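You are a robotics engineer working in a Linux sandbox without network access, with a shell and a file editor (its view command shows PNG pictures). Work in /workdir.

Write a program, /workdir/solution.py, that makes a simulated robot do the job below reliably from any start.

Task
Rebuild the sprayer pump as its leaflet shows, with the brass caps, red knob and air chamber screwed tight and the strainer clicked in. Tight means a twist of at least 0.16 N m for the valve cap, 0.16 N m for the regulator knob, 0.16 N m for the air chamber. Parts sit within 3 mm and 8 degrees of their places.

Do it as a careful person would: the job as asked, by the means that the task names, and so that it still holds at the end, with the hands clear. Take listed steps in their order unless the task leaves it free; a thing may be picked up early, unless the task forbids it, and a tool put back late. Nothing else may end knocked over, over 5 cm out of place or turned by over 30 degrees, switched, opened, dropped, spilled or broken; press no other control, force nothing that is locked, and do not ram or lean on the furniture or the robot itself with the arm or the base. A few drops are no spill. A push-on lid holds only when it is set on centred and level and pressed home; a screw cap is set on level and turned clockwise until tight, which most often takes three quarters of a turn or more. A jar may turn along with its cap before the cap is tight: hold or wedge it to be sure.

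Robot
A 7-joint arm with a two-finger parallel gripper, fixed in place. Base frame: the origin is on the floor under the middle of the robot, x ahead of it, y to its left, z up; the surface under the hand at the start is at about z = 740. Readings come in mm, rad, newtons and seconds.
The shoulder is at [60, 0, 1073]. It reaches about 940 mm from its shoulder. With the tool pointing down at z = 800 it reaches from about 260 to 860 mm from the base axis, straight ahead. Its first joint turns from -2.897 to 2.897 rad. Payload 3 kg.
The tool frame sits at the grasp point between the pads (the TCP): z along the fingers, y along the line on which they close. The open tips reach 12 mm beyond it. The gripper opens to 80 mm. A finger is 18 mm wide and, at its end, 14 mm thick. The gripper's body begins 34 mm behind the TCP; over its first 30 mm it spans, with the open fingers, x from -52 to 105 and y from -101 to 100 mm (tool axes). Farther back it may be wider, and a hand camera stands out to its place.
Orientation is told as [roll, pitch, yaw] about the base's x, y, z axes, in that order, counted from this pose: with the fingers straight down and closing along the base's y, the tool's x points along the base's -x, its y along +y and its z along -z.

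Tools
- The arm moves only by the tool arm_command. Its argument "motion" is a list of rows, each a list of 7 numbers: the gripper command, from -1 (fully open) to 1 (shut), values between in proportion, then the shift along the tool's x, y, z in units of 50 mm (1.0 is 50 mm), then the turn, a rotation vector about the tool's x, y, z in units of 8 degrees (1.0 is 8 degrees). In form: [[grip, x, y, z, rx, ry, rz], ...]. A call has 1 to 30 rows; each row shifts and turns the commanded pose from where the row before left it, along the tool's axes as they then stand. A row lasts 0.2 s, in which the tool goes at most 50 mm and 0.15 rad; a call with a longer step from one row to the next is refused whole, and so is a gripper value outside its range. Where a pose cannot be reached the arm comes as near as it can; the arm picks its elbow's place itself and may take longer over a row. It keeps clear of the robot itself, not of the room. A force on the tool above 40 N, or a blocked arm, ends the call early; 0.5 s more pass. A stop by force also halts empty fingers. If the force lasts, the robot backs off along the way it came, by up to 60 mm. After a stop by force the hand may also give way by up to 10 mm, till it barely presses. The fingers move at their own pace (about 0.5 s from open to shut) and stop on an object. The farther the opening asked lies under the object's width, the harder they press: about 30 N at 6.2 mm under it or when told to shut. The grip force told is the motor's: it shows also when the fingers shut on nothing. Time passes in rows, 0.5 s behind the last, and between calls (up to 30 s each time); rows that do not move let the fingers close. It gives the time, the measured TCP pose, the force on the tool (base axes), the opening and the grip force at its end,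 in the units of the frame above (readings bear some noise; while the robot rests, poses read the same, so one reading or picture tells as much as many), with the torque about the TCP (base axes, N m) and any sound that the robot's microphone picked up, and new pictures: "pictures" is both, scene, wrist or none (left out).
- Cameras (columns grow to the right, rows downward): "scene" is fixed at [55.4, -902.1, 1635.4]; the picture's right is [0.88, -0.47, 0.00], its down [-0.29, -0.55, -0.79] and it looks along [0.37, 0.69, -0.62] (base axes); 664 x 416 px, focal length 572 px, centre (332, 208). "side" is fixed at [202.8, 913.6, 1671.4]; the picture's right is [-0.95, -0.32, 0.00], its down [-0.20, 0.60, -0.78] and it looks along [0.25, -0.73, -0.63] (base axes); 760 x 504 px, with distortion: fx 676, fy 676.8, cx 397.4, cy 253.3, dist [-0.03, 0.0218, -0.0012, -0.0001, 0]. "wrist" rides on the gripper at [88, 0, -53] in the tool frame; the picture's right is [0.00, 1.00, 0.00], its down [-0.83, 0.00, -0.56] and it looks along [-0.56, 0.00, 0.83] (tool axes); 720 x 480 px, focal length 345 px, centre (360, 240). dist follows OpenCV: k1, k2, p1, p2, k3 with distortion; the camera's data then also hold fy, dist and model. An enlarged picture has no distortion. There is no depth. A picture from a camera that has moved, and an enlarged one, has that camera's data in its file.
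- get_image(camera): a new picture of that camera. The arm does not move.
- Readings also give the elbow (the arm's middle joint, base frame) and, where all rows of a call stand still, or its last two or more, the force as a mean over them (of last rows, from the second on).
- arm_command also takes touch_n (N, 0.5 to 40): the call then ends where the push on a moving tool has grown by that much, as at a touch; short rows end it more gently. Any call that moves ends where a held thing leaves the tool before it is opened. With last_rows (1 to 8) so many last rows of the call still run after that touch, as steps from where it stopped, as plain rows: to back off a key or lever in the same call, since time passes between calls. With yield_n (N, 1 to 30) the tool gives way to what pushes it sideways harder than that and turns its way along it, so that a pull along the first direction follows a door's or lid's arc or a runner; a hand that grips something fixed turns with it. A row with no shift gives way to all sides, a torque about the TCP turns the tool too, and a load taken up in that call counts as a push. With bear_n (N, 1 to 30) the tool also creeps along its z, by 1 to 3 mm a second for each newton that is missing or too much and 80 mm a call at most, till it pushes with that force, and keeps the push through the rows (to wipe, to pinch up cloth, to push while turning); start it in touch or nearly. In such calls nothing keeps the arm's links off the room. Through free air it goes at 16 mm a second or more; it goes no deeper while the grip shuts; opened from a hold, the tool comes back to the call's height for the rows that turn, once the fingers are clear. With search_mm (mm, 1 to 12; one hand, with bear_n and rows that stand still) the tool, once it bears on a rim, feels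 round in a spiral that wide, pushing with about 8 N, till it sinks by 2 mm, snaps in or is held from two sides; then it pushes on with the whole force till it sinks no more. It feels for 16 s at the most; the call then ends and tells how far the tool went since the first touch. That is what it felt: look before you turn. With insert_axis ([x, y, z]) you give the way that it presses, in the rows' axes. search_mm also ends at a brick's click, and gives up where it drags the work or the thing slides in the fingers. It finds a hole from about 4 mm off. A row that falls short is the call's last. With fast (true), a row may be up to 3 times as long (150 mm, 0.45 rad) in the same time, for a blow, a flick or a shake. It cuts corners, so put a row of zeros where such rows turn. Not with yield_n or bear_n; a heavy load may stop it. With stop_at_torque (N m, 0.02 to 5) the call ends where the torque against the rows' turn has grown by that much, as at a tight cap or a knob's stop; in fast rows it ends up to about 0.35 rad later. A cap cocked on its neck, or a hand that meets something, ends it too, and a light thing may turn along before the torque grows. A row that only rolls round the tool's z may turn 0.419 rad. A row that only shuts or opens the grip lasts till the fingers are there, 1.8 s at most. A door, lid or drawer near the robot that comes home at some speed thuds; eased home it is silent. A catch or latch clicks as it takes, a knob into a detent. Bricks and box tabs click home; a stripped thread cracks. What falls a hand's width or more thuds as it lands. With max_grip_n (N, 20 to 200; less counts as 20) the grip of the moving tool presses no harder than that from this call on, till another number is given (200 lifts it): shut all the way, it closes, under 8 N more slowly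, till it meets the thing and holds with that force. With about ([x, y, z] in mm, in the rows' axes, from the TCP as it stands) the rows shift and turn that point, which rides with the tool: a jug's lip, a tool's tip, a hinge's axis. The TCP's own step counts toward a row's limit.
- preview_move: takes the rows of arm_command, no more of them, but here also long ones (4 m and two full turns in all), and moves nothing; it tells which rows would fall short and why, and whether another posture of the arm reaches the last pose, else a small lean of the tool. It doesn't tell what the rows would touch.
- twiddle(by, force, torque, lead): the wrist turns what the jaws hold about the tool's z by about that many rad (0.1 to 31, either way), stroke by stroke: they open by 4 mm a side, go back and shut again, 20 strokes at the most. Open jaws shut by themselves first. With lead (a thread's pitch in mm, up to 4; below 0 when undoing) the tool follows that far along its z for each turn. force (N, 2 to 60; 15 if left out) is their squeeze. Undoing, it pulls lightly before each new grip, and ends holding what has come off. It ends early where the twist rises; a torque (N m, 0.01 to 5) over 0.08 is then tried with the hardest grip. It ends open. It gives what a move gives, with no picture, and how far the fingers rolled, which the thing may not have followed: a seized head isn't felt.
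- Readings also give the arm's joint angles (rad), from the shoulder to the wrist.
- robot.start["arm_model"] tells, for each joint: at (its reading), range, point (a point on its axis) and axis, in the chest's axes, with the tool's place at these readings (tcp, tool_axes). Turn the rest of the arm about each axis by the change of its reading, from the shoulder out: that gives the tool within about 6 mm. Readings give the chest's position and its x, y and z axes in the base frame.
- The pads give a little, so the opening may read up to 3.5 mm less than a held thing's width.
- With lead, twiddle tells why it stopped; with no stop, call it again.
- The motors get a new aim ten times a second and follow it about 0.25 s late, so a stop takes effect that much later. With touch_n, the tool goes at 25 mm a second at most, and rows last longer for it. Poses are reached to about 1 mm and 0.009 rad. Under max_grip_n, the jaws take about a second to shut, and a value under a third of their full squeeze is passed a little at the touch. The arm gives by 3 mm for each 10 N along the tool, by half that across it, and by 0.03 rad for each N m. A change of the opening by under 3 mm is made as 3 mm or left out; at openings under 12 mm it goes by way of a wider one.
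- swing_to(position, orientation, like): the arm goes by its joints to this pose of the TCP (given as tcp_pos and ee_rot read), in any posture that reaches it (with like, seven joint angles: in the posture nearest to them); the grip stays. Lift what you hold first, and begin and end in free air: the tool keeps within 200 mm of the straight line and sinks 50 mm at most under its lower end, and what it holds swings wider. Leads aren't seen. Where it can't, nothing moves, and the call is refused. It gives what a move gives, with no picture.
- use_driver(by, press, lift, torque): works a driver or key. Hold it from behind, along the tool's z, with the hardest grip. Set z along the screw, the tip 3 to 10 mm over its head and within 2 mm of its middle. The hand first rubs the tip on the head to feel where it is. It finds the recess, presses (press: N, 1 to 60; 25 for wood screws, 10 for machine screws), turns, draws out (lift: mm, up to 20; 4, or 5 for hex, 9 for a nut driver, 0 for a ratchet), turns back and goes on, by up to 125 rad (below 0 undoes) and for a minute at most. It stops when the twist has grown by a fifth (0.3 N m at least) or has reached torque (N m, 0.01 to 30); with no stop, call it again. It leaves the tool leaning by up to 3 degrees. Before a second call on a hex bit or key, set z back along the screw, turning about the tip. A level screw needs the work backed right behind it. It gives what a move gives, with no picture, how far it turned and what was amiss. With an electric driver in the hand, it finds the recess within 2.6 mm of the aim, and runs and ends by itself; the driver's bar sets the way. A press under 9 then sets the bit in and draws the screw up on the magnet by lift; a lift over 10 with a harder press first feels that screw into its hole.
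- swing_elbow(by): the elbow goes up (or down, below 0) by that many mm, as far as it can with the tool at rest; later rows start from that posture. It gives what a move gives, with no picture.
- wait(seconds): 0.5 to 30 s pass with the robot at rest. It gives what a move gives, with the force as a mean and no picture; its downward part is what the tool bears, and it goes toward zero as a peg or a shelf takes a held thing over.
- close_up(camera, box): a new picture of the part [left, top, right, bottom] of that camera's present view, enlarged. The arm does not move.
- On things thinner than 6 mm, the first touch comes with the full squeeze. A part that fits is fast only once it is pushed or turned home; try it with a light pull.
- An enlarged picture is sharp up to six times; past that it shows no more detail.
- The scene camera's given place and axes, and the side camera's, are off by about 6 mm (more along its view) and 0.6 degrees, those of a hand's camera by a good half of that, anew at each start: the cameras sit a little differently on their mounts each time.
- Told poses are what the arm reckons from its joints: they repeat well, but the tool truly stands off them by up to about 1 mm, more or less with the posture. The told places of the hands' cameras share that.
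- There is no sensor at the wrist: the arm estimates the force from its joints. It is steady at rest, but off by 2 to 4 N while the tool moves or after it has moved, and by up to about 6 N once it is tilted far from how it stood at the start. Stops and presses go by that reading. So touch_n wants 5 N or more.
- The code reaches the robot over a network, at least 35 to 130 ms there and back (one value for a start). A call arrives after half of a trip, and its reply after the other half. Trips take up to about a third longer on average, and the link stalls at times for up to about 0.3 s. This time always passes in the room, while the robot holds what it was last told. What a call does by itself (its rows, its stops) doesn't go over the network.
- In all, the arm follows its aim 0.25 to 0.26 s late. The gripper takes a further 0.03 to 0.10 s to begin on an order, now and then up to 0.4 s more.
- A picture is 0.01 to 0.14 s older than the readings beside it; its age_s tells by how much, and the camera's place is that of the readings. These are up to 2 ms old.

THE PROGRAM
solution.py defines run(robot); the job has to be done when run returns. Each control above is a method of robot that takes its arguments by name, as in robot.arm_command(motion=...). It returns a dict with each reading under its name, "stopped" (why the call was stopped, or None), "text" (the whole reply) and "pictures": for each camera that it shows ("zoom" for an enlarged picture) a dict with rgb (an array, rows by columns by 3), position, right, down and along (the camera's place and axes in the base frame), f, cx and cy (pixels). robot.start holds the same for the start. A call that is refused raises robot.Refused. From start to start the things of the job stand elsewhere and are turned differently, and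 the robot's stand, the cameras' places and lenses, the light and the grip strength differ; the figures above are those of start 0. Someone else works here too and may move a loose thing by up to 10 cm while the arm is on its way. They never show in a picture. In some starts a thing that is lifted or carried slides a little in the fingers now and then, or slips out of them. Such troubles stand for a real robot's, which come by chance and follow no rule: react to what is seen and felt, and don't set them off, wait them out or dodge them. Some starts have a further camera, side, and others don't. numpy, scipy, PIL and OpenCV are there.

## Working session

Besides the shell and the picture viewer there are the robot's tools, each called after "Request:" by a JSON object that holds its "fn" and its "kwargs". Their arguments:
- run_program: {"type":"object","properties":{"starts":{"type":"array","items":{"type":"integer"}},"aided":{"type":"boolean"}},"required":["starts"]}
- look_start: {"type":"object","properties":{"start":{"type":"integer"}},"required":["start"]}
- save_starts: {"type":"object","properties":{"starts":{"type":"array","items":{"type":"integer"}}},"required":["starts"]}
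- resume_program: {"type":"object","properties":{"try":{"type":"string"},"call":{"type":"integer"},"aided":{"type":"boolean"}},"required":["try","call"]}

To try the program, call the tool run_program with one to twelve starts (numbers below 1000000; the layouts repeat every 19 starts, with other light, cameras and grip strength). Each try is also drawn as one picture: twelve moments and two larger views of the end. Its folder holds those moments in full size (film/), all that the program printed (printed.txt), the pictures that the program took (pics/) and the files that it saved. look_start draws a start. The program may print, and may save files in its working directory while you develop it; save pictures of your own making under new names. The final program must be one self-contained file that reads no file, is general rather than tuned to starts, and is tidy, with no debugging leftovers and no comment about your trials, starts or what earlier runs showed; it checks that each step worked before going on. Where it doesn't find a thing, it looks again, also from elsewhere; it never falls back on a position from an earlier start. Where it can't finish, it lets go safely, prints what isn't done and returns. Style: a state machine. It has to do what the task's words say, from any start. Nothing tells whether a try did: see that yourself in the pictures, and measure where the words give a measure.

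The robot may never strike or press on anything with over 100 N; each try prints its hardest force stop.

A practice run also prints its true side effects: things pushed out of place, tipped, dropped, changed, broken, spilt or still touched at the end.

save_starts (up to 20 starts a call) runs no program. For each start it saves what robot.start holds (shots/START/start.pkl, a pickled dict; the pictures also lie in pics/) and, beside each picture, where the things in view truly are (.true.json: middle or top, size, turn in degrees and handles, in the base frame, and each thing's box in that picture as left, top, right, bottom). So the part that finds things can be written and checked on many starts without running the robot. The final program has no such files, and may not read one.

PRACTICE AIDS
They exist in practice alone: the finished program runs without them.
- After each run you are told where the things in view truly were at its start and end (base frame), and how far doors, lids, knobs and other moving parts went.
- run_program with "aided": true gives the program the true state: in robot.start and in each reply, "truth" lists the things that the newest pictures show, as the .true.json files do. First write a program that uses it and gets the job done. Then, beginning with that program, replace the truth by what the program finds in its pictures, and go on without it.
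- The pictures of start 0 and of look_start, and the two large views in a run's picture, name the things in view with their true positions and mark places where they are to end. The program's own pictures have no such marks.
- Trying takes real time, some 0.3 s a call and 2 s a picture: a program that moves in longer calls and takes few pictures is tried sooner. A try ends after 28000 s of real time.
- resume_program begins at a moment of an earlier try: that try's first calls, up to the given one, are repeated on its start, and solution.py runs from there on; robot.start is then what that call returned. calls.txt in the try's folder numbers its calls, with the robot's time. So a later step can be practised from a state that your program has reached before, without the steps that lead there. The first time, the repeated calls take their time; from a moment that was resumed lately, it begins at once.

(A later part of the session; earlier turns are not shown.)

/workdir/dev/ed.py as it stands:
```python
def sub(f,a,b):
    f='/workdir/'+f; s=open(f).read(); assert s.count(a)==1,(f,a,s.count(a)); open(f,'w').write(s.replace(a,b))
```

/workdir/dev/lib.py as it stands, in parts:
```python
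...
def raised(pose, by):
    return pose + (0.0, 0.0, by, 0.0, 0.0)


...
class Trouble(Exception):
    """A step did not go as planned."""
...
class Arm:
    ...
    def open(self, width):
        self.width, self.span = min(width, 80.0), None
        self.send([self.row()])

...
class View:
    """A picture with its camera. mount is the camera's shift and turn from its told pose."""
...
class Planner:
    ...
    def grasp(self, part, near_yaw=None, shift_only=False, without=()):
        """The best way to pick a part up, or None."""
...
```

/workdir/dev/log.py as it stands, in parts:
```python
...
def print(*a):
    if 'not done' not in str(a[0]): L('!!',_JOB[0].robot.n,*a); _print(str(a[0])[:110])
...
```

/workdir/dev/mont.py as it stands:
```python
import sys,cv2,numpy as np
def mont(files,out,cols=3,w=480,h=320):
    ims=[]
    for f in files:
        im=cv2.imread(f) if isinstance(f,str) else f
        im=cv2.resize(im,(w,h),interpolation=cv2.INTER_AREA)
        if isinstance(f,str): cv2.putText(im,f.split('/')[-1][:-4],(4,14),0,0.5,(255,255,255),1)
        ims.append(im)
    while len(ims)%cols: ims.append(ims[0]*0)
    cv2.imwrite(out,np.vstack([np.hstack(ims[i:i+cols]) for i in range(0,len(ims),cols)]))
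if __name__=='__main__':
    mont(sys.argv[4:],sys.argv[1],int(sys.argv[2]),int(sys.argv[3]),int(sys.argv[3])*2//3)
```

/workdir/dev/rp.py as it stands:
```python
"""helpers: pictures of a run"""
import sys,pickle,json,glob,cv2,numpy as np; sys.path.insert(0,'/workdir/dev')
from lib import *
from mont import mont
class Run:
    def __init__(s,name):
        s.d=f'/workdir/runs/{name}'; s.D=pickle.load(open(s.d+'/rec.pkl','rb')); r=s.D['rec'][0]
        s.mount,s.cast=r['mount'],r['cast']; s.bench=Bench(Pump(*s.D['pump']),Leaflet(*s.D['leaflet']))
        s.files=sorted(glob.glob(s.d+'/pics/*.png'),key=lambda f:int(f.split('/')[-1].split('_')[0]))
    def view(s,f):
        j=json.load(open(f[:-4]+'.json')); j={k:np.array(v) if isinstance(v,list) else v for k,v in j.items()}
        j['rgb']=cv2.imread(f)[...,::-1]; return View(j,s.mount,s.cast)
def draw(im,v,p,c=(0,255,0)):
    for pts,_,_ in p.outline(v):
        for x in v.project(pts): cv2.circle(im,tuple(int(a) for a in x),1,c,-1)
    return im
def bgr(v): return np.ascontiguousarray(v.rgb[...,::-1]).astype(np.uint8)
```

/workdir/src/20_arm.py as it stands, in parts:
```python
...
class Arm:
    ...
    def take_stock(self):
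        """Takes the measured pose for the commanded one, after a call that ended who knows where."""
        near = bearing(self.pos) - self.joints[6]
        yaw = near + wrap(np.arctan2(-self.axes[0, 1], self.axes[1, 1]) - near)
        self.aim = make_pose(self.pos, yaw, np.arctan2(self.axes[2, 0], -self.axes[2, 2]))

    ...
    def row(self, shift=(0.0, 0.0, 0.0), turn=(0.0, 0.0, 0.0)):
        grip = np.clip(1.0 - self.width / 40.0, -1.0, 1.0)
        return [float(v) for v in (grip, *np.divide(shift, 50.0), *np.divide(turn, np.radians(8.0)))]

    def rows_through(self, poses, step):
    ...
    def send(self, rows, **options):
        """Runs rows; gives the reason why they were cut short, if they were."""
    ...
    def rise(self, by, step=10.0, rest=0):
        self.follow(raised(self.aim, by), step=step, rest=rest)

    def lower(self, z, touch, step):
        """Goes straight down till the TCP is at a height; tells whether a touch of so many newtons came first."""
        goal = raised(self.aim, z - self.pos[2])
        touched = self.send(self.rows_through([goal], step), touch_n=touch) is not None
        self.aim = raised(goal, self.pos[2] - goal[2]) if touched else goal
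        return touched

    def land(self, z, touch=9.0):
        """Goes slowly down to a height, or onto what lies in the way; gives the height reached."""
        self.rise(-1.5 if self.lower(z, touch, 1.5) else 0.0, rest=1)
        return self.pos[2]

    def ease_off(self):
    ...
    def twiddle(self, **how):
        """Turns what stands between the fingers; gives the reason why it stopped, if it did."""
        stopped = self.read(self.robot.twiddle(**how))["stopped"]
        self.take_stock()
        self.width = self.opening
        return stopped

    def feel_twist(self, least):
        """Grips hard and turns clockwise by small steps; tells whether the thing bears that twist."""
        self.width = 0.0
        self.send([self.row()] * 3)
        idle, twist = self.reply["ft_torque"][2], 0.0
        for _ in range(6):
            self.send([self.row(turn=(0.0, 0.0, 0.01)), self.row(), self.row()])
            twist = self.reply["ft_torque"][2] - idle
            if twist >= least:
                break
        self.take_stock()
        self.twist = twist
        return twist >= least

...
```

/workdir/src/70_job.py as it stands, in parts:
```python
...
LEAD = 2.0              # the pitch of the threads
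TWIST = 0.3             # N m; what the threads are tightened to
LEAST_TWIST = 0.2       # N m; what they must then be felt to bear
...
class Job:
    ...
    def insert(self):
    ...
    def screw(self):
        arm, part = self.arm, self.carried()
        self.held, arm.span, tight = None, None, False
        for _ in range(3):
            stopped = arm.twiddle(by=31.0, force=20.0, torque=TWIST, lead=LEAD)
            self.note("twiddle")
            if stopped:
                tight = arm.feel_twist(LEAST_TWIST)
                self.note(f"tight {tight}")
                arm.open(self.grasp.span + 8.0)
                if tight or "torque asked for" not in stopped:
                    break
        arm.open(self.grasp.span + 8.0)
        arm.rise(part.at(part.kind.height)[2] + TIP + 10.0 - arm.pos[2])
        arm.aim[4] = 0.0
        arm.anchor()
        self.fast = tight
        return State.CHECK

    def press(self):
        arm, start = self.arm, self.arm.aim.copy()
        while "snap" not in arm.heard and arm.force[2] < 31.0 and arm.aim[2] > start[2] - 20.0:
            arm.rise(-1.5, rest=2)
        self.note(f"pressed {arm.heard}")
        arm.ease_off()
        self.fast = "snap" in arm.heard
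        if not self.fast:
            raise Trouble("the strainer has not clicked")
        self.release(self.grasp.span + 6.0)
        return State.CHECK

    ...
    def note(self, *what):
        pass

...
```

```bash
cd /workdir && sed -n '90,99p' runs/030_start37/log.txt | cut -c1-330; awk '$1>=616 && $1<=626' runs/030_start37/trace.txt | cut -c1-230; echo; grep -E '^!!|END|passed its limit|felt high|left|ring' runs/030_start41/log.txt | cut -c1-150 | uniq -f2 -c| head -30; awk '$1>=693 && $1<=700' runs/030_start43/trace.txt | cut -c1-150
```

```text
1100s #596 spring touch -0.6 z827.6 o0.0 F[-1.0,-0.0,2.0]
1123s #607 knob pre FIT at[772.0,-108.0,760.0] m0.86 y0.1 p0.0 fit[-0.1,-0.1] 0.95 sh0.75 co1.00 truthNone
1131s #614 knob over o37.8 fit[-0.1,-0.2] 1.00 sh0.27 co1.00 truthNone
1144s #622 knob in high 0.3 z816.1 o37.8 F[-0.0,1.0,4.0]
  #624 twiddle the force on the tool passed its limit at 61 N (the readings are from after the stop); the commanded pose is n {'fingers rolled': 11.729}
1205s #624 knob twiddle z814.7 o37.6 F[-28.0,25.0,10.0]
  #625 arm_command stopped in row 1: the force on the tool passed its limit at 64 N (the readings are from after the stop); the c {}
  #626 arm_command stopped in row 2: the force on the tool passed its limit at 62 N (the readings are from after the stop); the c {}
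  #627 arm_command stopped in row 2: the force on the tool passed its limit at 63 N (the readings are from after the stop); the c {}
  #628 arm_command stopped in row 3: the force on the tool passed its limit at 62 N (the readings are from after the stop); the c {}
616 1133.8 arm_command [] [697.8,-37.2,845.9] [0.004,0.002,-0.152] o37.8 g26.0 F[-2.7,-0.9,-0.6] T[0.05,-0.36,0.18] j[0.37,0.63,-0.46,1.86,0.4,0.75,-0.16]
617 1134.8 arm_command [] [698.3,-38.0,845.6] [0.004,0.002,-0.152] o37.8 g25.9 F[-1.1,-0.8,-1.8] T[0.04,-0.17,0.15] j[0.37,0.64,-0.46,1.85,0.4,0.75,-0.16]
618 1135.8 arm_command [] [697.8,-37.1,846.0] [0.004,0.002,-0.152] o37.8 g25.8 F[-0.6,-1.8,-0.6] T[0.15,-0.12,0.15] j[0.37,0.63,-0.46,1.86,0.4,0.75,-0.16]
619 1136.8 arm_command [] [697.8,-37.1,846.0] [0.004,0.002,-0.152] o37.8 g25.4 F[-0.6,-1.7,-0.5] T[0.14,-0.11,0.15] j[0.37,0.63,-0.46,1.86,0.4,0.75,-0.16]
620 1137.8 arm_command [] [697.7,-37.6,845.2] [0.004,0.002,-0.152] o37.8 g26.1 F[0.2,-0.8,-0.7] T[0.01,0.0,0.11] j[0.37,0.64,-0.46,1.86,0.4,0.74,-0.16]
621 1142.6 arm_command ['touch_n'] [697.7,-37.5,816.1] [0.002,0.002,-0.152] o37.8 g25.7 F[0.2,1.3,1.1] T[-0.27,-0.03,0.14] j[0.35,0.69,-0.43,1.84,0.43,0.7,-0.18]
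622 1143.6 arm_command [] [697.7,-37.5,816.1] [0.004,0.002,-0.152] o37.8 g25.9 F[-0.1,1.4,3.5] T[-0.25,0.0,0.16] j[0.35,0.69,-0.43,1.84,0.43,0.7,-0.18]
623 1144.4 arm_command [] [697.7,-37.5,816.1] [0.004,0.002,-0.152] o37.8 g25.7 F[0.8,1.4,1.3] T[-0.26,-0.01,0.16] j[0.35,0.69,-0.43,1.84,0.43,0.7,-0.18]
624 1204.7 twiddle ['by','force','torque','lead'] [698.0,-37.7,814.7] [-0.007,0.004,-2.833] o37.6 g19.1 F[-28.3,25.1,10.1] T[0.27,0.15,-0.01] j[1.0,1.5,-1.42,1.76,1.54,1.41,2.08]
625 1207.1 arm_command [] [697.8,-37.4,814.7] [0.004,0.0,-2.833] o37.4 g30.3 F[23.6,-16.4,-4.5] T[-1.98,-0.84,0.27] j[1.0,1.51,-1.42,1.76,1.53,1.41,2.08]
626 1208.5 arm_command [] [697.8,-37.4,814.7] [0.003,0.002,-2.841] o37.4 g30.7 F[-0.6,-6.0,1.0] T[3.8,1.25,0.01] j[1.0,1.51,-1.42,1.76,1.53,1.4,2.09]

      1 !! 328 the valve cage seems to have been moved
      1 !! 332 the valve cage is not where it was
      1   #599 arm_command stopped in row 2: the held thing left the tool; the commanded pose is now the measured one {}
      1 !! 599 insert: the part has slipped out of the fingers
      1   #630 arm_command stopped in row 2: the force on the tool passed its limit at 40 N (the readings are from after the stop); the c {}
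      1 !! 630 check: stopped in row 2: the force on the tool passed its limit at 40 N (the readings are from after the stop); the commanded pose is now the m
      1 1180s #646 spring pre FIT at[617.0,310.0,752.0] m0.87 y0.3 p0.0 fit[-0.8,-0.4] 0.94 sh1.00 co0.96 truth[-0.3,-0.0,-1.1]
      1   #656 arm_command stopped in row 4: the held thing left the tool; the commanded pose is now the measured one {}
      1 !! 656 insert: the part has slipped out of the fingers
      1 1207s #669 spring pre FIT at[624.0,285.0,752.0] m0.89 y-0.8 p0.0 fit[-0.2,0.3] 0.99 sh1.00 co0.96 truth[-0.3,-1.0,-1.1]
      1   #674 arm_command stopped in row 2: the held thing left the tool; the commanded pose is now the measured one {}
      1 !! 674 insert: the part has slipped out of the fingers
      1 1230s #687 spring pre FIT at[632.0,283.0,752.0] m0.79 y1.1 p0.0 fit[-0.1,-0.4] 0.81 sh0.98 co0.96 truth[-0.5,-0.5,-1.1]
      1 1239s #694 spring over o20.3 fit[0.3,0.3] 0.90 sh0.96 co0.88 truth([0.0,0.7,0.7],0)
      1 1250s #702 spring in high -1.0 z814.5 o20.3 F[-1.0,-0.0,3.0]
      1 1258s #708 spring touch -1.1 z828.3 o0.0 F[-1.0,-1.0,4.0]
      1 1533s #818 ring pre FIT at[680.0,-235.0,758.0] m0.81 y0.1 p0.0 fit[0.4,0.4] 0.98 sh0.75 co0.73 truth[-0.4,-0.1,-1.1]
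      1   #828 arm_command stopped in row 6: the held thing left the tool; the commanded pose is now the measured one {}
      1 !! 828 insert: the part has slipped out of the fingers
      2 !! 838 no sealing ring seems within reach
      1 1566s #847 ring pre FIT at[691.0,-180.0,743.0] m0.71 y-1.3 p0.0 fit[0.0,0.0] 0.00 sh0.00 co0.00 truth[-1.0,0.4,2.9]
      1 !! 853 pick: the fingers hold no sealing ring
      9 !! 860 no sealing ring seems within reach
      1 END 2
693 1370.8 arm_command [] [697.6,-281.7,811.2] [-0.002,0.002,-0.508] o12.0 g15.6 F[1.2,0.8,2.9] T[-0.12,0.04,0.09] j[-0.42,0.79,0.0,1.58,-0.0,0.77,0.0
694 1372.0 arm_command [] [697.9,-281.8,811.2] [-0.002,0.002,-0.508] o12.0 g15.3 F[0.3,1.1,6.2] T[-0.09,0.06,0.06] j[-0.42,0.79,0.0,1.58,-0.0,0.77,0.0
695 1373.3 arm_command [] [698.0,-281.7,811.2] [-0.002,0.0,-0.508] o12.0 g15.3 F[0.9,0.4,7.7] T[-0.12,0.05,0.08] j[-0.42,0.79,0.0,1.58,-0.0,0.77,0.09]
696 1374.5 arm_command [] [697.9,-281.8,811.1] [0.0,-0.002,-0.508] o12.0 g15.9 F[1.1,1.3,11.0] T[-0.09,0.07,0.07] j[-0.42,0.79,0.0,1.58,-0.0,0.77,0.09
697 1375.7 arm_command [] [698.1,-281.9,811.3] [-0.002,-0.002,-0.508] o12.0 g15.3 F[-0.9,1.3,13.0] T[-0.06,0.1,0.07] j[-0.42,0.79,0.0,1.58,-0.0,0.77,0
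698 1376.9 arm_command [] [698.2,-282.0,811.2] [0.0,-0.002,-0.508] o12.0 g15.7 F[-1.5,2.7,16.5] T[-0.06,0.12,0.1] j[-0.42,0.79,0.0,1.58,-0.0,0.77,0.09
699 1378.1 arm_command [] [698.3,-282.0,811.1] [0.0,-0.003,-0.508] o12.0 g15.8 F[-2.1,3.1,17.9] T[-0.08,0.1,0.09] j[-0.42,0.79,0.0,1.58,-0.0,0.77,0.09
700 1379.2 arm_command [] [698.5,-282.0,808.4] [0.0,0.0,-0.508] o12.0 g14.8 F[0.8,0.6,0.9] T[-0.11,-0.02,0.05] j[-0.42,0.8,0.0,1.57,-0.0,0.77,0.09]
```

```bash
cd /workdir && python3 - <<'E'
import re,glob,numpy as np
for f in sorted(glob.glob('runs/0[23][08]_*/trace.txt')):
    out=[]
    for l in open(f):
        if ' twiddle ' in l:
            j=eval(l.split(' j')[-1]); out.append(f'{j[2]:.1f}/{j[6]:.1f}')
    print(f[5:-10],' '.join(out))
E
```

```text
020_start15 -0.4/2.0 0.1/-0.6 -0.5/2.0 -0.0/-0.3 -0.5/2.0 0.1/-0.6 -0.4/1.9 0.2/-0.8 -0.5/1.9 0.1/-0.7
020_start2 
020_start3 
020_start4 
020_start5 
020_start6 
028_start19 -0.5/2.0 -0.2/0.4 -0.5/2.0 0.0/-0.5 -0.5/2.0 0.1/-0.6 -0.5/2.0 0.2/-1.1 -0.5/1.9 0.1/-0.9
028_start20 -0.5/2.0 0.0/-0.2 -0.6/2.0 -0.0/-0.6 -0.6/2.0 -0.1/-0.1 -0.5/2.0 0.2/-1.1 -0.5/2.0 0.1/-0.8
028_start21 -0.5/2.0 0.2/-0.9 -0.5/2.0 0.1/-0.5 -0.5/2.0 -0.0/-0.1 -0.4/1.9 0.2/-1.0 -0.4/1.9 -0.1/0.5
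028_start26 -0.2/2.0 -0.0/1.0 -0.3/2.0 0.2/-0.2 -0.3/2.0 0.1/0.2 -0.2/1.9 0.4/-0.8 -0.3/2.0 0.3/-0.7
028_start27 -0.6/2.0 0.1/-0.9 -0.5/2.0 -0.3/0.8 -0.5/2.0 0.1/-0.6 -0.4/1.9 -0.0/0.2 -0.4/2.0 -0.1/0.5
028_start28 -0.6/2.0 -0.1/-0.1 -0.5/2.0 0.1/-1.0 -0.5/2.0 -0.0/-0.2
028_start29 -0.4/2.1 0.2/-0.5 -0.4/2.0 0.1/-0.4 -0.5/2.0 0.1/-0.5 -0.4/1.9 0.1/-0.6 -0.4/2.0 -0.0/0.4
028_start30 
030_start31 -0.4/2.1 -0.1/0.7 -0.5/2.0 0.1/-0.7 -0.4/2.1 0.1/-0.3 -0.4/1.9 0.1/-0.4 -0.4/2.0 -0.0/0.4
030_start32 -0.6/1.9 -0.2/-0.1 -0.6/1.9 -0.2/0.1 -0.7/1.9 -0.4/0.6 -0.6/1.9 -0.3/0.2 -0.6/1.9 -0.1/-0.9
030_start33 -0.5/2.0 -0.0/-0.1 -0.4/2.0 -0.1/0.5 -0.5/2.0 0.1/-0.5 -0.5/2.1 0.1/-0.3 -0.4/2.0 0.1/-0.3
030_start34 -0.4/2.0 0.1/-0.6 -0.5/2.0 0.0/-0.4 -0.6/1.9 -0.0/-0.5 -0.4/1.9 0.2/-0.7 -0.5/1.9 -0.1/0.4
030_start35 -0.5/2.0 0.2/-0.9 -0.5/2.0 0.0/-0.3 -0.5/2.0 -0.2/0.7 -0.4/1.9 0.0/-0.2 -0.4/2.0 -0.1/0.5
030_start36 -0.4/2.1 0.0/0.0 -0.5/2.0 0.1/-0.5 -0.5/2.0 -0.1/0.5 -0.5/2.0 0.1/-0.7 -0.3/2.0 0.1/-0.3
030_start37 -0.5/2.0 0.1/-0.5 -0.6/2.0 -0.1/-0.3 -0.5/2.0 0.1/-0.8 -1.4/2.1
030_start41 -0.5/2.0 0.1/-0.7 -0.5/2.0 -0.1/0.5 -0.5/2.0 0.1/-0.7 -0.5/2.0 0.2/-1.2
030_start42 -0.5/2.1 0.1/-0.8 -0.5/1.9 0.1/-0.7 -0.5/1.9 0.1/-0.9 -0.4/2.0 0.1/-0.7 -0.4/1.8 -0.1/0.4
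030_start43 -0.5/2.0 0.1/-0.8 -0.5/2.0 0.0/-0.6 -0.5/1.9 0.1/-1.1 -0.6/2.0 -0.0/-0.3 -0.5/1.9 -0.2/0.5
030_start44 -0.5/2.0 -0.2/0.8 -0.5/2.0 -0.0/-0.2 -0.5/2.0 -0.1/0.2 -0.5/2.0 0.2/-1.1 -0.4/2.0 0.0/-0.1
030_start49 -0.5/2.0 0.0/-0.6 -0.6/2.0 -0.1/-0.1 -0.5/1.8 0.1/-1.0 -0.5/1.9 0.2/-1.1 -0.5/1.9 0.1/-0.8
```

```bash
cd /workdir && ls runs/030_start37/film | tail -4; python3 - <<'E'
import re,glob,numpy as np
for f in sorted(glob.glob('runs/0[23][08]_*/trace.txt'))[6:]:
    out=[]; last=''
    for l in open(f):
        if ' twiddle ' in l and ' twiddle ' not in last:
            j=eval(last.split(' j')[-1]); out.append(f'{j[2]:.1f}/{j[6]:.1f}')
        last=l
    print(f[5:-10],' '.join(out),end=' | ')
E
echo; awk '($1>=592 && $1<=601) || ($1>=627 && $1<=631)|| ($1>=651 && $1<=657)' runs/030_start41/trace.txt | cut -c1-120; grep -h 'spring over' runs/0[23][08]*/log.txt | awk '{printf $5" "}'
```

```text
08_698s.png
09_886s.png
10_1087s.png
11_1247s.png
028_start19 -0.5/-0.2 -0.0/-0.6 0.1/0.3 -0.6/-0.6 -0.2/-0.0 | 028_start20 -0.1/0.0 -0.5/-0.1 -0.2/0.3 -0.3/-0.5 -0.0/0.1 | 028_start21 -0.0/-0.1 -0.1/0.4 -0.1/0.6 -0.1/-0.3 -0.1/0.4 | 028_start26 -0.0/0.4 -0.1/0.5 -0.0/0.9 0.0/-0.1 -0.2/-0.0 | 028_start27 -0.6/-0.5 -0.4/0.1 -0.2/0.3 -0.0/-0.3 0.1/0.3 | 028_start28 -0.5/-0.2 -0.0/-0.6 -0.0/0.3 | 028_start29 0.0/0.1 0.1/-0.4 -0.1/0.4 -0.2/-0.9 0.1/0.3 | 028_start30  | 030_start31 -0.1/0.5 -0.1/-0.3 0.1/0.5 -0.2/-0.9 -0.1/0.2 | 030_start32 0.0/0.1 -0.0/0.4 -0.3/0.1 -0.1/0.2 -0.1/0.0 | 030_start33 -0.6/-0.5 -0.2/0.5 -0.1/0.3 -0.5/-0.7 -0.1/0.2 | 030_start34 -0.0/0.1 -0.1/0.4 -0.5/-0.1 -0.0/-0.1 -0.2/0.2 | 030_start35 0.0/-0.1 0.1/-0.5 -0.0/0.6 -0.2/0.5 0.0/0.3 | 030_start36 -0.1/0.5 -0.4/0.1 -0.0/0.4 -0.6/-0.2 0.3/0.8 | 030_start37 0.1/-0.0 -0.4/0.1 -0.1/-0.0 -0.4/-0.2 | 030_start41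 -0.4/-0.2 -0.1/0.3 0.0/0.3 -0.5/-0.8 | 030_start42 0.0/-0.1 -0.2/0.1 -0.0/0.1 0.0/-0.1 0.1/0.1 | 030_start43 -0.1/-0.1 -0.1/0.2 -0.1/-0.1 -0.5/-0.7 -0.0/0.2 | 030_start44 -0.4/0.1 -0.5/0.4 -0.2/0.3 -0.5/-0.7 0.0/0.3 | 030_start49 -0.2/0.1 -0.5/-0.2 -0.1/-0.2 0.0/-0.2 0.1/0.1 | 
592 1108.2 arm_command [] [459.9,-65.7,832.6] [0.002,-0.001,-0.084] o23.8 g0.1 F[0.9,0.1,-0.1] T[0.09,0.24,-0.2] j[-0.19
593 1109.8 arm_command [] [459.8,-66.0,787.9] [0.002,-0.001,-0.084] o23.8 g0.1 F[-0.7,0.1,0.2] T[0.02,-0.16,-0.17] j[-0.
595 1111.4 arm_command ['touch_n'] [459.9,-66.1,769.1] [0.002,0.001,-0.084] o23.8 g0.1 F[-0.7,0.0,1.1] T[0.14,-0.11,-0.1
596 1112.3 arm_command [] [460.0,-65.9,767.2] [0.002,0.001,-0.084] o23.8 g0.1 F[-1.1,-0.2,1.2] T[0.2,-0.05,-0.13] j[-0.1
597 1113.5 arm_command [] [460.1,-66.0,767.2] [0.002,0.001,-0.084] o11.3 g22.4 F[-0.9,-0.3,1.3] T[0.2,-0.04,-0.12] j[-0.
598 1114.5 arm_command [] [460.3,-66.0,779.4] [0.002,0.001,-0.084] o11.3 g22.4 F[-1.5,0.0,-2.1] T[0.13,-0.24,-0.3] j[-0.
599 1115.8 arm_command [] [460.1,-65.9,816.4] [0.002,-0.001,-0.084] o4.3 g0.1 F[-2.2,-0.8,-2.3] T[0.11,-0.23,-0.17] j[-0
600 1116.8 arm_command [] [460.2,-65.9,816.4] [0.002,-0.001,-0.084] o25.4 g0.0 F[-2.5,-0.7,-2.3] T[0.1,-0.26,-0.17] j[-0
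601 1118.2 arm_command [] [459.6,-65.7,871.3] [0.002,-0.001,-0.084] o25.4 g0.1 F[-0.8,1.1,-1.6] T[0.04,-0.08,-0.29] j[-0
627 1149.6 arm_command [] [697.9,13.1,834.4] [0.0,0.002,-0.073] o17.9 g0.0 F[-0.5,0.2,-2.6] T[0.24,-0.02,-0.27] j[-0.02,
628 1151.2 arm_command [] [698.7,12.4,834.5] [0.0,0.002,-0.073] o0.0 g25.9 F[-0.9,-0.2,-1.8] T[0.15,0.01,-0.38] j[-0.03,
629 1153.6 arm_command ['touch_n'] [699.3,12.3,825.8] [0.0,0.002,-0.073] o0.0 g25.1 F[-1.5,-0.7,0.8] T[0.19,0.08,-0.24] 
630 1155.0 arm_command [] [699.0,12.3,825.9] [0.002,0.0,-0.073] o0.0 g0.1 F[-1.3,-0.4,3.0] T[0.15,-0.13,-0.27] j[-0.02,0
631 1155.9 arm_command [] [699.2,11.8,825.3] [0.002,0.002,-0.073] o36.3 g0.0 F[-0.2,-0.2,0.2] T[0.14,0.06,-0.3] j[-0.03,
651 1185.7 arm_command [] [617.6,309.8,760.7] [-0.003,-0.002,0.763] o33.1 g0.1 F[-1.4,1.1,0.6] T[0.15,-0.24,-0.27] j[0.3
652 1186.7 arm_command [] [617.6,309.8,760.7] [-0.003,-0.002,0.763] o33.1 g0.0 F[-1.5,1.1,0.5] T[0.15,-0.25,-0.27] j[0.3
653 1187.8 arm_command [] [617.6,309.8,760.7] [-0.003,-0.002,0.763] o20.3 g26.7 F[-1.6,1.1,0.5] T[0.15,-0.27,-0.27] j[0.
654 1188.8 arm_command [] [617.4,309.6,772.7] [-0.003,-0.002,0.763] o20.3 g25.8 F[-1.4,1.1,-1.2] T[0.08,-0.07,-0.31] j[0
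655 1189.9 arm_command [] [617.0,309.5,810.0] [-0.002,0.0,0.763] o20.3 g26.2 F[-2.2,-0.8,-0.8] T[0.28,-0.13,-0.12] j[0.3
656 1191.3 arm_command [] [636.8,237.0,810.1] [0.004,-0.004,0.729] o12.1 g0.0 F[-0.1,0.8,0.5] T[0.06,0.09,-0.19] j[0.18,
657 1192.3 arm_command [] [636.9,237.3,809.9] [0.004,-0.002,0.728] o25.4 g0.0 F[0.4,-1.1,0.5] T[0.26,-0.05,-0.23] j[0.18
o20.2 o19.8 o19.8 o20.3 o19.9 o19.7 o20.0 o19.7 o20.0 o19.9 o20.2 o20.3 o20.0 o20.1 o20.3 o19.8 o19.9 o19.9 o19.9 
```

View /workdir/runs/030_start37/film.png

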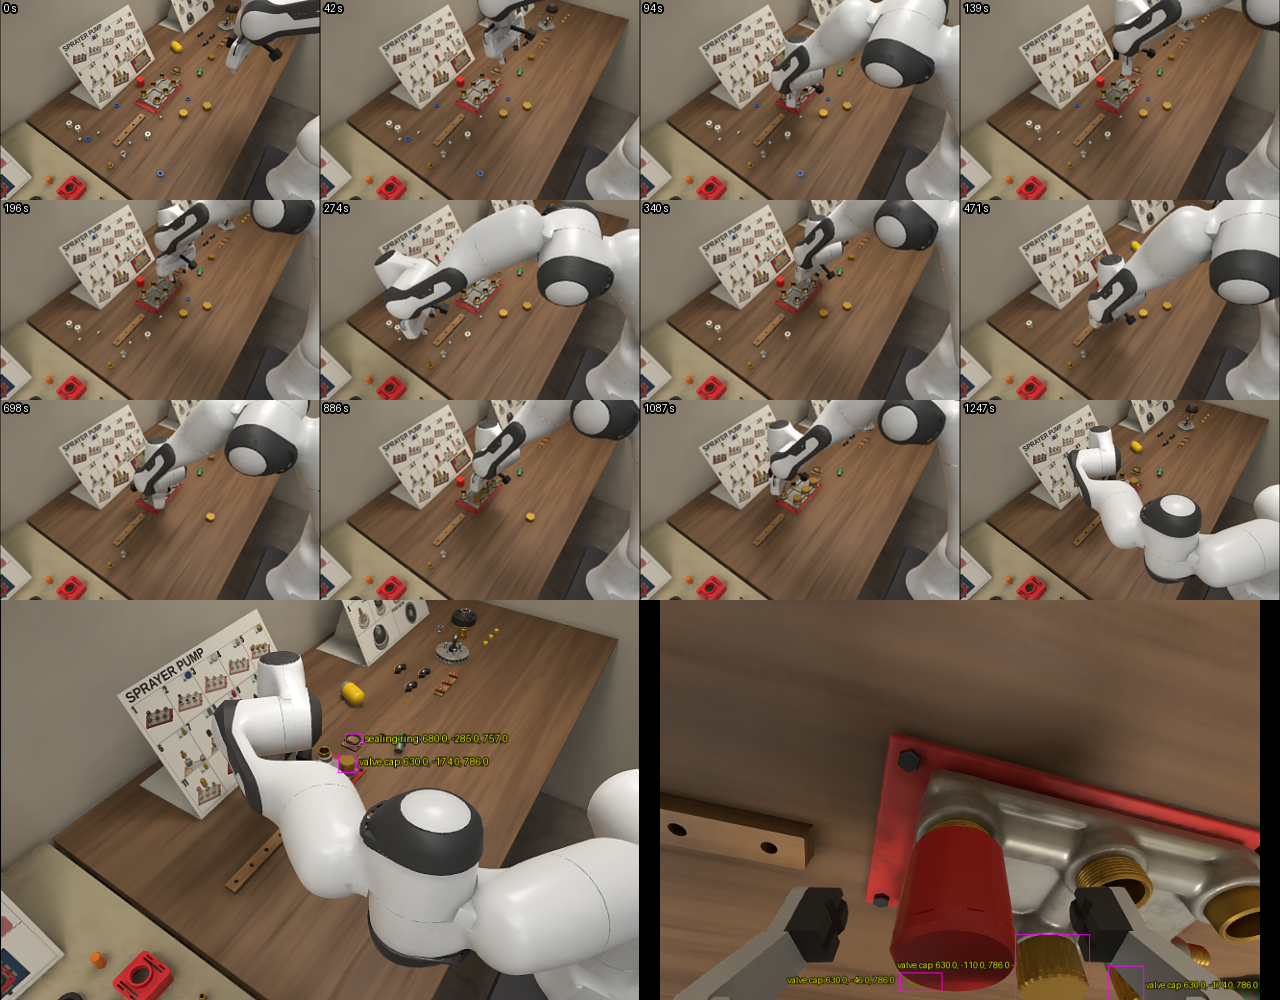

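```bash
cd /workdir && ls runs/030_start41/pics/*.png | tail -22 | tr '\n' ' '; awk '($1>=824 && $1<=829) || ($1>=846 && $1<=854)' runs/030_start41/trace.txt | cut -c1-130; cd dev; python3 - <<'E'
from rp import *
R=Run('030_start41'); fs=R.files[-22:]
z=[f for f in fs if 'zoom' in f]
ims=[cv2.imread(f) for f in (z[2],z[-1],fs[-2])]
r=[r for r in R.D['rec'] if r['what']=='pre'][-1]; ims.append(bgr(View(r['pic'])))
mont(ims,'/workdir/dev/m.png',2,540,360)
E
```

```text
runs/030_start41/pics/901_zoom.png runs/030_start41/pics/903_wrist.png runs/030_start41/pics/904_zoom.png runs/030_start41/pics/907_zoom.png runs/030_start41/pics/919_wrist.png runs/030_start41/pics/920_zoom.png runs/030_start41/pics/923_wrist.png runs/030_start41/pics/924_zoom.png runs/030_start41/pics/927_wrist.png runs/030_start41/pics/928_zoom.png runs/030_start41/pics/930_wrist.png runs/030_start41/pics/931_zoom.png runs/030_start41/pics/933_wrist.png runs/030_start41/pics/934_zoom.png runs/030_start41/pics/937_wrist.png runs/030_start41/pics/938_zoom.png runs/030_start41/pics/941_wrist.png runs/030_start41/pics/942_zoom.png runs/030_start41/pics/945_wrist.png runs/030_start41/pics/946_zoom.png runs/030_start41/pics/948_wrist.png runs/030_start41/pics/949_zoom.png 824 1538.8 arm_command [] [675.8,-250.2,767.8] [0.002,0.003,-0.277] o18.7 g0.1 F[-0.5,-0.7,1.1] T[0.21,0.02,-0.25] j[-0.01,0.86,-0
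825 1540.0 arm_command [] [675.8,-250.2,767.8] [0.002,0.003,-0.277] o5.9 g32.9 F[-0.5,-0.9,0.7] T[0.23,0.0,-0.23] j[-0.01,0.86,-0.
826 1541.0 arm_command [] [675.6,-250.1,780.0] [0.002,0.003,-0.277] o5.9 g32.7 F[-2.1,-0.2,-0.8] T[0.2,-0.31,-0.42] j[-0.0,0.83,-0
827 1542.1 arm_command [] [675.0,-250.4,816.5] [0.002,0.005,-0.277] o5.9 g33.2 F[-1.0,0.0,-1.6] T[0.18,-0.18,-0.25] j[0.01,0.76,-0
828 1543.8 arm_command [] [687.2,-148.1,844.6] [-0.005,-0.002,-0.227] o0.0 g26.2 F[-1.5,-1.2,0.1] T[0.31,-0.36,-0.38] j[0.18,0.65,
829 1544.7 arm_command [] [687.3,-147.7,844.4] [-0.005,0.0,-0.227] o25.0 g0.1 F[-1.3,-1.2,-0.2] T[0.33,-0.29,-0.33] j[0.18,0.65,-0
846 1566.3 arm_command [] [707.2,-180.3,768.7] [0.004,0.002,-1.596] o11.3 g0.1 F[-1.8,0.1,-0.1] T[0.21,-0.22,-0.14] j[-0.06,0.83,-
848 1567.5 arm_command ['touch_n'] [707.4,-180.9,761.0] [0.004,0.002,-1.596] o11.3 g0.1 F[-2.1,-1.1,0.4] T[0.24,-0.17,-0.2] j[-0.0
849 1568.5 arm_command [] [707.1,-180.9,759.1] [0.004,0.002,-1.596] o11.3 g0.0 F[-1.7,-1.2,0.0] T[0.2,-0.29,-0.28] j[-0.07,0.85,-0
850 1569.8 arm_command ['touch_n'] [707.2,-181.0,759.0] [0.002,0.002,-1.596] o11.3 g0.4 F[-1.8,-1.1,0.6] T[0.14,-0.32,-0.25] j[-0.
851 1570.8 arm_command [] [707.4,-180.9,759.0] [0.002,0.002,-1.596] o11.3 g0.9 F[-3.1,-0.7,4.3] T[0.2,-0.25,-0.27] j[-0.07,0.85,-0
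852 1571.5 arm_command [] [707.2,-180.9,759.0] [0.002,0.002,-1.596] o11.3 g0.0 F[-1.7,-1.1,0.7] T[0.16,-0.32,-0.26] j[-0.07,0.85,-
853 1572.7 arm_command [] [707.2,-181.7,760.2] [0.004,0.002,-1.596] o2.7 g32.7 F[-1.8,-2.3,2.1] T[0.25,-0.16,-0.22] j[-0.07,0.85,-
854 1573.7 arm_command [] [707.3,-180.4,759.2] [0.002,0.002,-1.593] o25.0 g0.1 F[-0.1,-1.0,0.1] T[0.19,-0.03,-0.28] j[-0.07,0.85,-
```

View /workdir/dev/m.png

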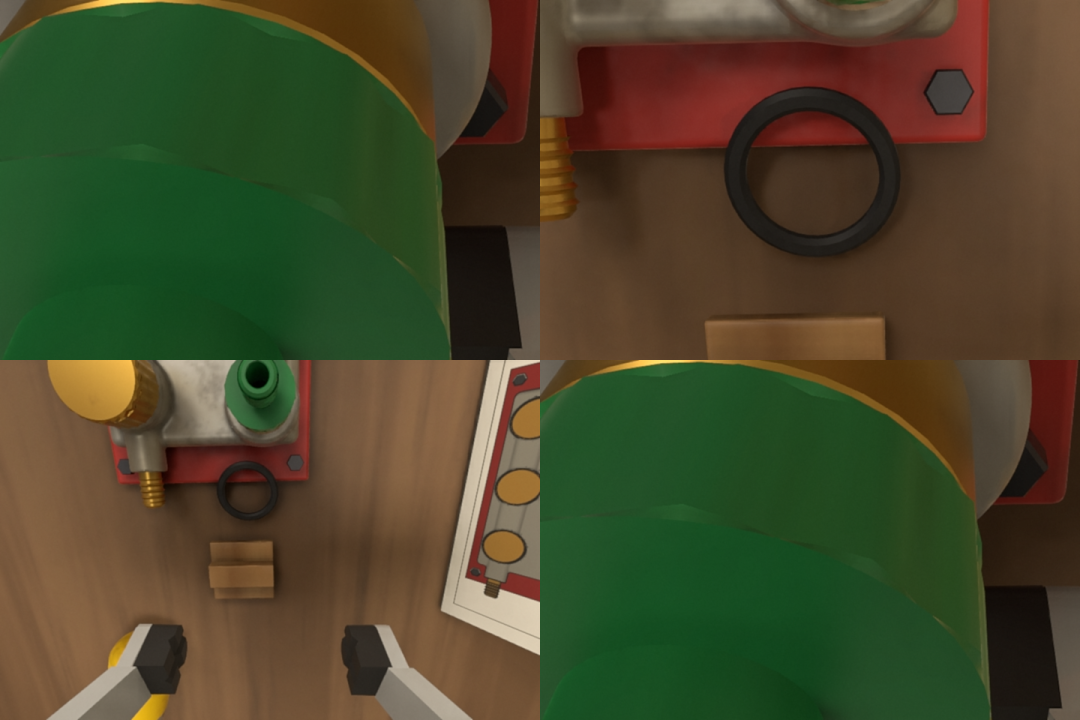

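```bash
cd /workdir
cat dev/res.py; python3 - <<'E'
import sys; sys.path.insert(0,'dev')
from ed import sub
sub('src/20_arm.py','''    def land(self, z, touch=9.0):
        """Goes slowly down to a height, or onto what lies in the way; gives the height reached."""
        self.rise(-1.5 if self.lower(z, touch, 1.5) else 0.0, rest=1)
        return self.pos[2]
''','''    def push(self, by, rest):
        """Presses on downward by some millimetres, unless a jolt cuts that short."""
        goal = raised(self.aim, -by)
        jolted = self.send(self.rows_through([goal], by + 1.0) + [self.row()] * rest)
        self.aim = raised(goal, self.pos[2] - goal[2]) if jolted else goal

    def land(self, z, touch=9.0):
        """Goes slowly down to a height, or onto what lies in the way; gives the height reached."""
        self.push(1.5 if self.lower(z, touch, 1.5) else 0.0, rest=1)
        return self.pos[2]
''')
sub('src/20_arm.py','''    def feel_twist(self, least):
        """Grips hard and turns clockwise by small steps; tells whether the thing bears that twist."""
        self.width = 0.0
        self.send([self.row()] * 3)
        idle, twist = self.reply["ft_torque"][2], 0.0
        for _ in range(6):
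            self.send([self.row(turn=(0.0, 0.0, 0.01)), self.row(), self.row()])
            twist = self.reply["ft_torque"][2] - idle
            if twist >= least:
                break
''','''    def roll_to(self, angle):
        """Turns the hand about its own axis till the last joint stands at an angle."""
        turn = angle - self.joints[6]
        count = int(abs(turn) / 0.3) + 1
        stopped = self.send([self.row(turn=(0.0, 0.0, turn / count))] * count + [self.row()])
        self.take_stock()
        if stopped:
            raise Trouble(stopped)

    def feel_twist(self, least):
        """Grips hard and turns clockwise by small steps; tells whether the thing bears that twist."""
        self.width = 0.0
        self.send([self.row()] * 3)
        idle, twist = self.reply["ft_torque"][2], 0.0
        for _ in range(6):
            stopped = self.send([self.row(turn=(0.0, 0.0, 0.01)), self.row(), self.row()])
            twist = self.reply["ft_torque"][2] - idle
            if stopped or twist >= least:
                break
''')
sub('src/70_job.py','''        for _ in range(3):
            stopped = arm.twiddle(by=31.0, force=20.0, torque=TWIST, lead=LEAD)
            self.note("twiddle")
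            if stopped:
                tight = arm.feel_twist(LEAST_TWIST)
                self.note(f"tight {tight}")
                arm.open(self.grasp.span + 8.0)
                if tight or "torque asked for" not in stopped:
                    break
''','''        for _ in range(STROKES):
            stopped = arm.twiddle(by=float(max(STROKE[1] - arm.joints[6], 0.3)), force=20.0, torque=TWIST, lead=LEAD)
            if stopped:
                tight = arm.feel_twist(LEAST_TWIST)
                self.note(f"tight {tight}")
                arm.open(self.grasp.span + 8.0)
                if tight or "torque asked for" not in stopped:
                    break
            arm.roll_to(STROKE[0])
''')
sub('src/70_job.py','''TWIST = 0.3  ''','''STROKE = (-1.5, 1.0)    # the last joint's angles between which the hand turns a part, well clear of its ends
STROKES = 14            # far more than any of the threads takes
TWIST = 0.3  ''')
sub('src/70_job.py','''            arm.rise(-1.5, rest=2)
        self.note(f"pressed''','''            arm.push(1.5, rest=2)
        self.note(f"pressed''')
E
```

```text
# resume snippet: rebuilds robot.start, finds the pump, then CHECKs the port where a seat is wedged
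def run(robot):
    import glob
    rep=robot.wait(seconds=0.5)
    st=pickle.load(open('/workdir/shots/0/start.pkl','rb'))
    robot.arm_command(motion=[[-0.5,0,0,-0.5,0,0,0]]*6)
    rep=robot.arm_command(motion=[[-1,0,0,0,0,0,0]]*2,pictures='both')
    spy=Spy(robot); spy.start={**st,**robot.start,**rep}
    job=_JOB[0]=Job(spy); job.setbacks=3
    def choose():
        if getattr(job,'once',0): return State.LEAVE
        job.once=1
        job.hover((-10.0,0.0,290.0),0.0,0.3); job.picture()
        T=[t for t in spy.truth if t['name']=='valve seat' and t['centre'][2]>772]
        L('wedged',T)
        port=min(PORTS,key=lambda p:apart(job.bench.pump.rim(p),T[0]['centre']))
        job.todo=[(SEAT,port)]; job.part=job.fitted_part(); return State.CHECK
    job.choose=choose; job.survey=lambda: State.CHOOSE
    try: job.run()
    except Exception: L(traceback.format_exc()); _print(traceback.format_exc()[-400:])
    L('END',len(job.todo))
    pickle.dump(dict(rec=_REC,pump=job.bench and (job.bench.pump.origin,job.bench.pump.heading)),open('rec.pkl','wb'))
```

```bash
cd /workdir && wc -l src/*.py
```

```text
    95 src/10_core.py
   220 src/20_arm.py
    79 src/30_view.py
   142 src/35_parts.py
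   122 src/40_pump.py
   314 src/45_station.py
   122 src/50_bench.py
   307 src/60_plan.py
   576 src/70_job.py
  1977 total
```

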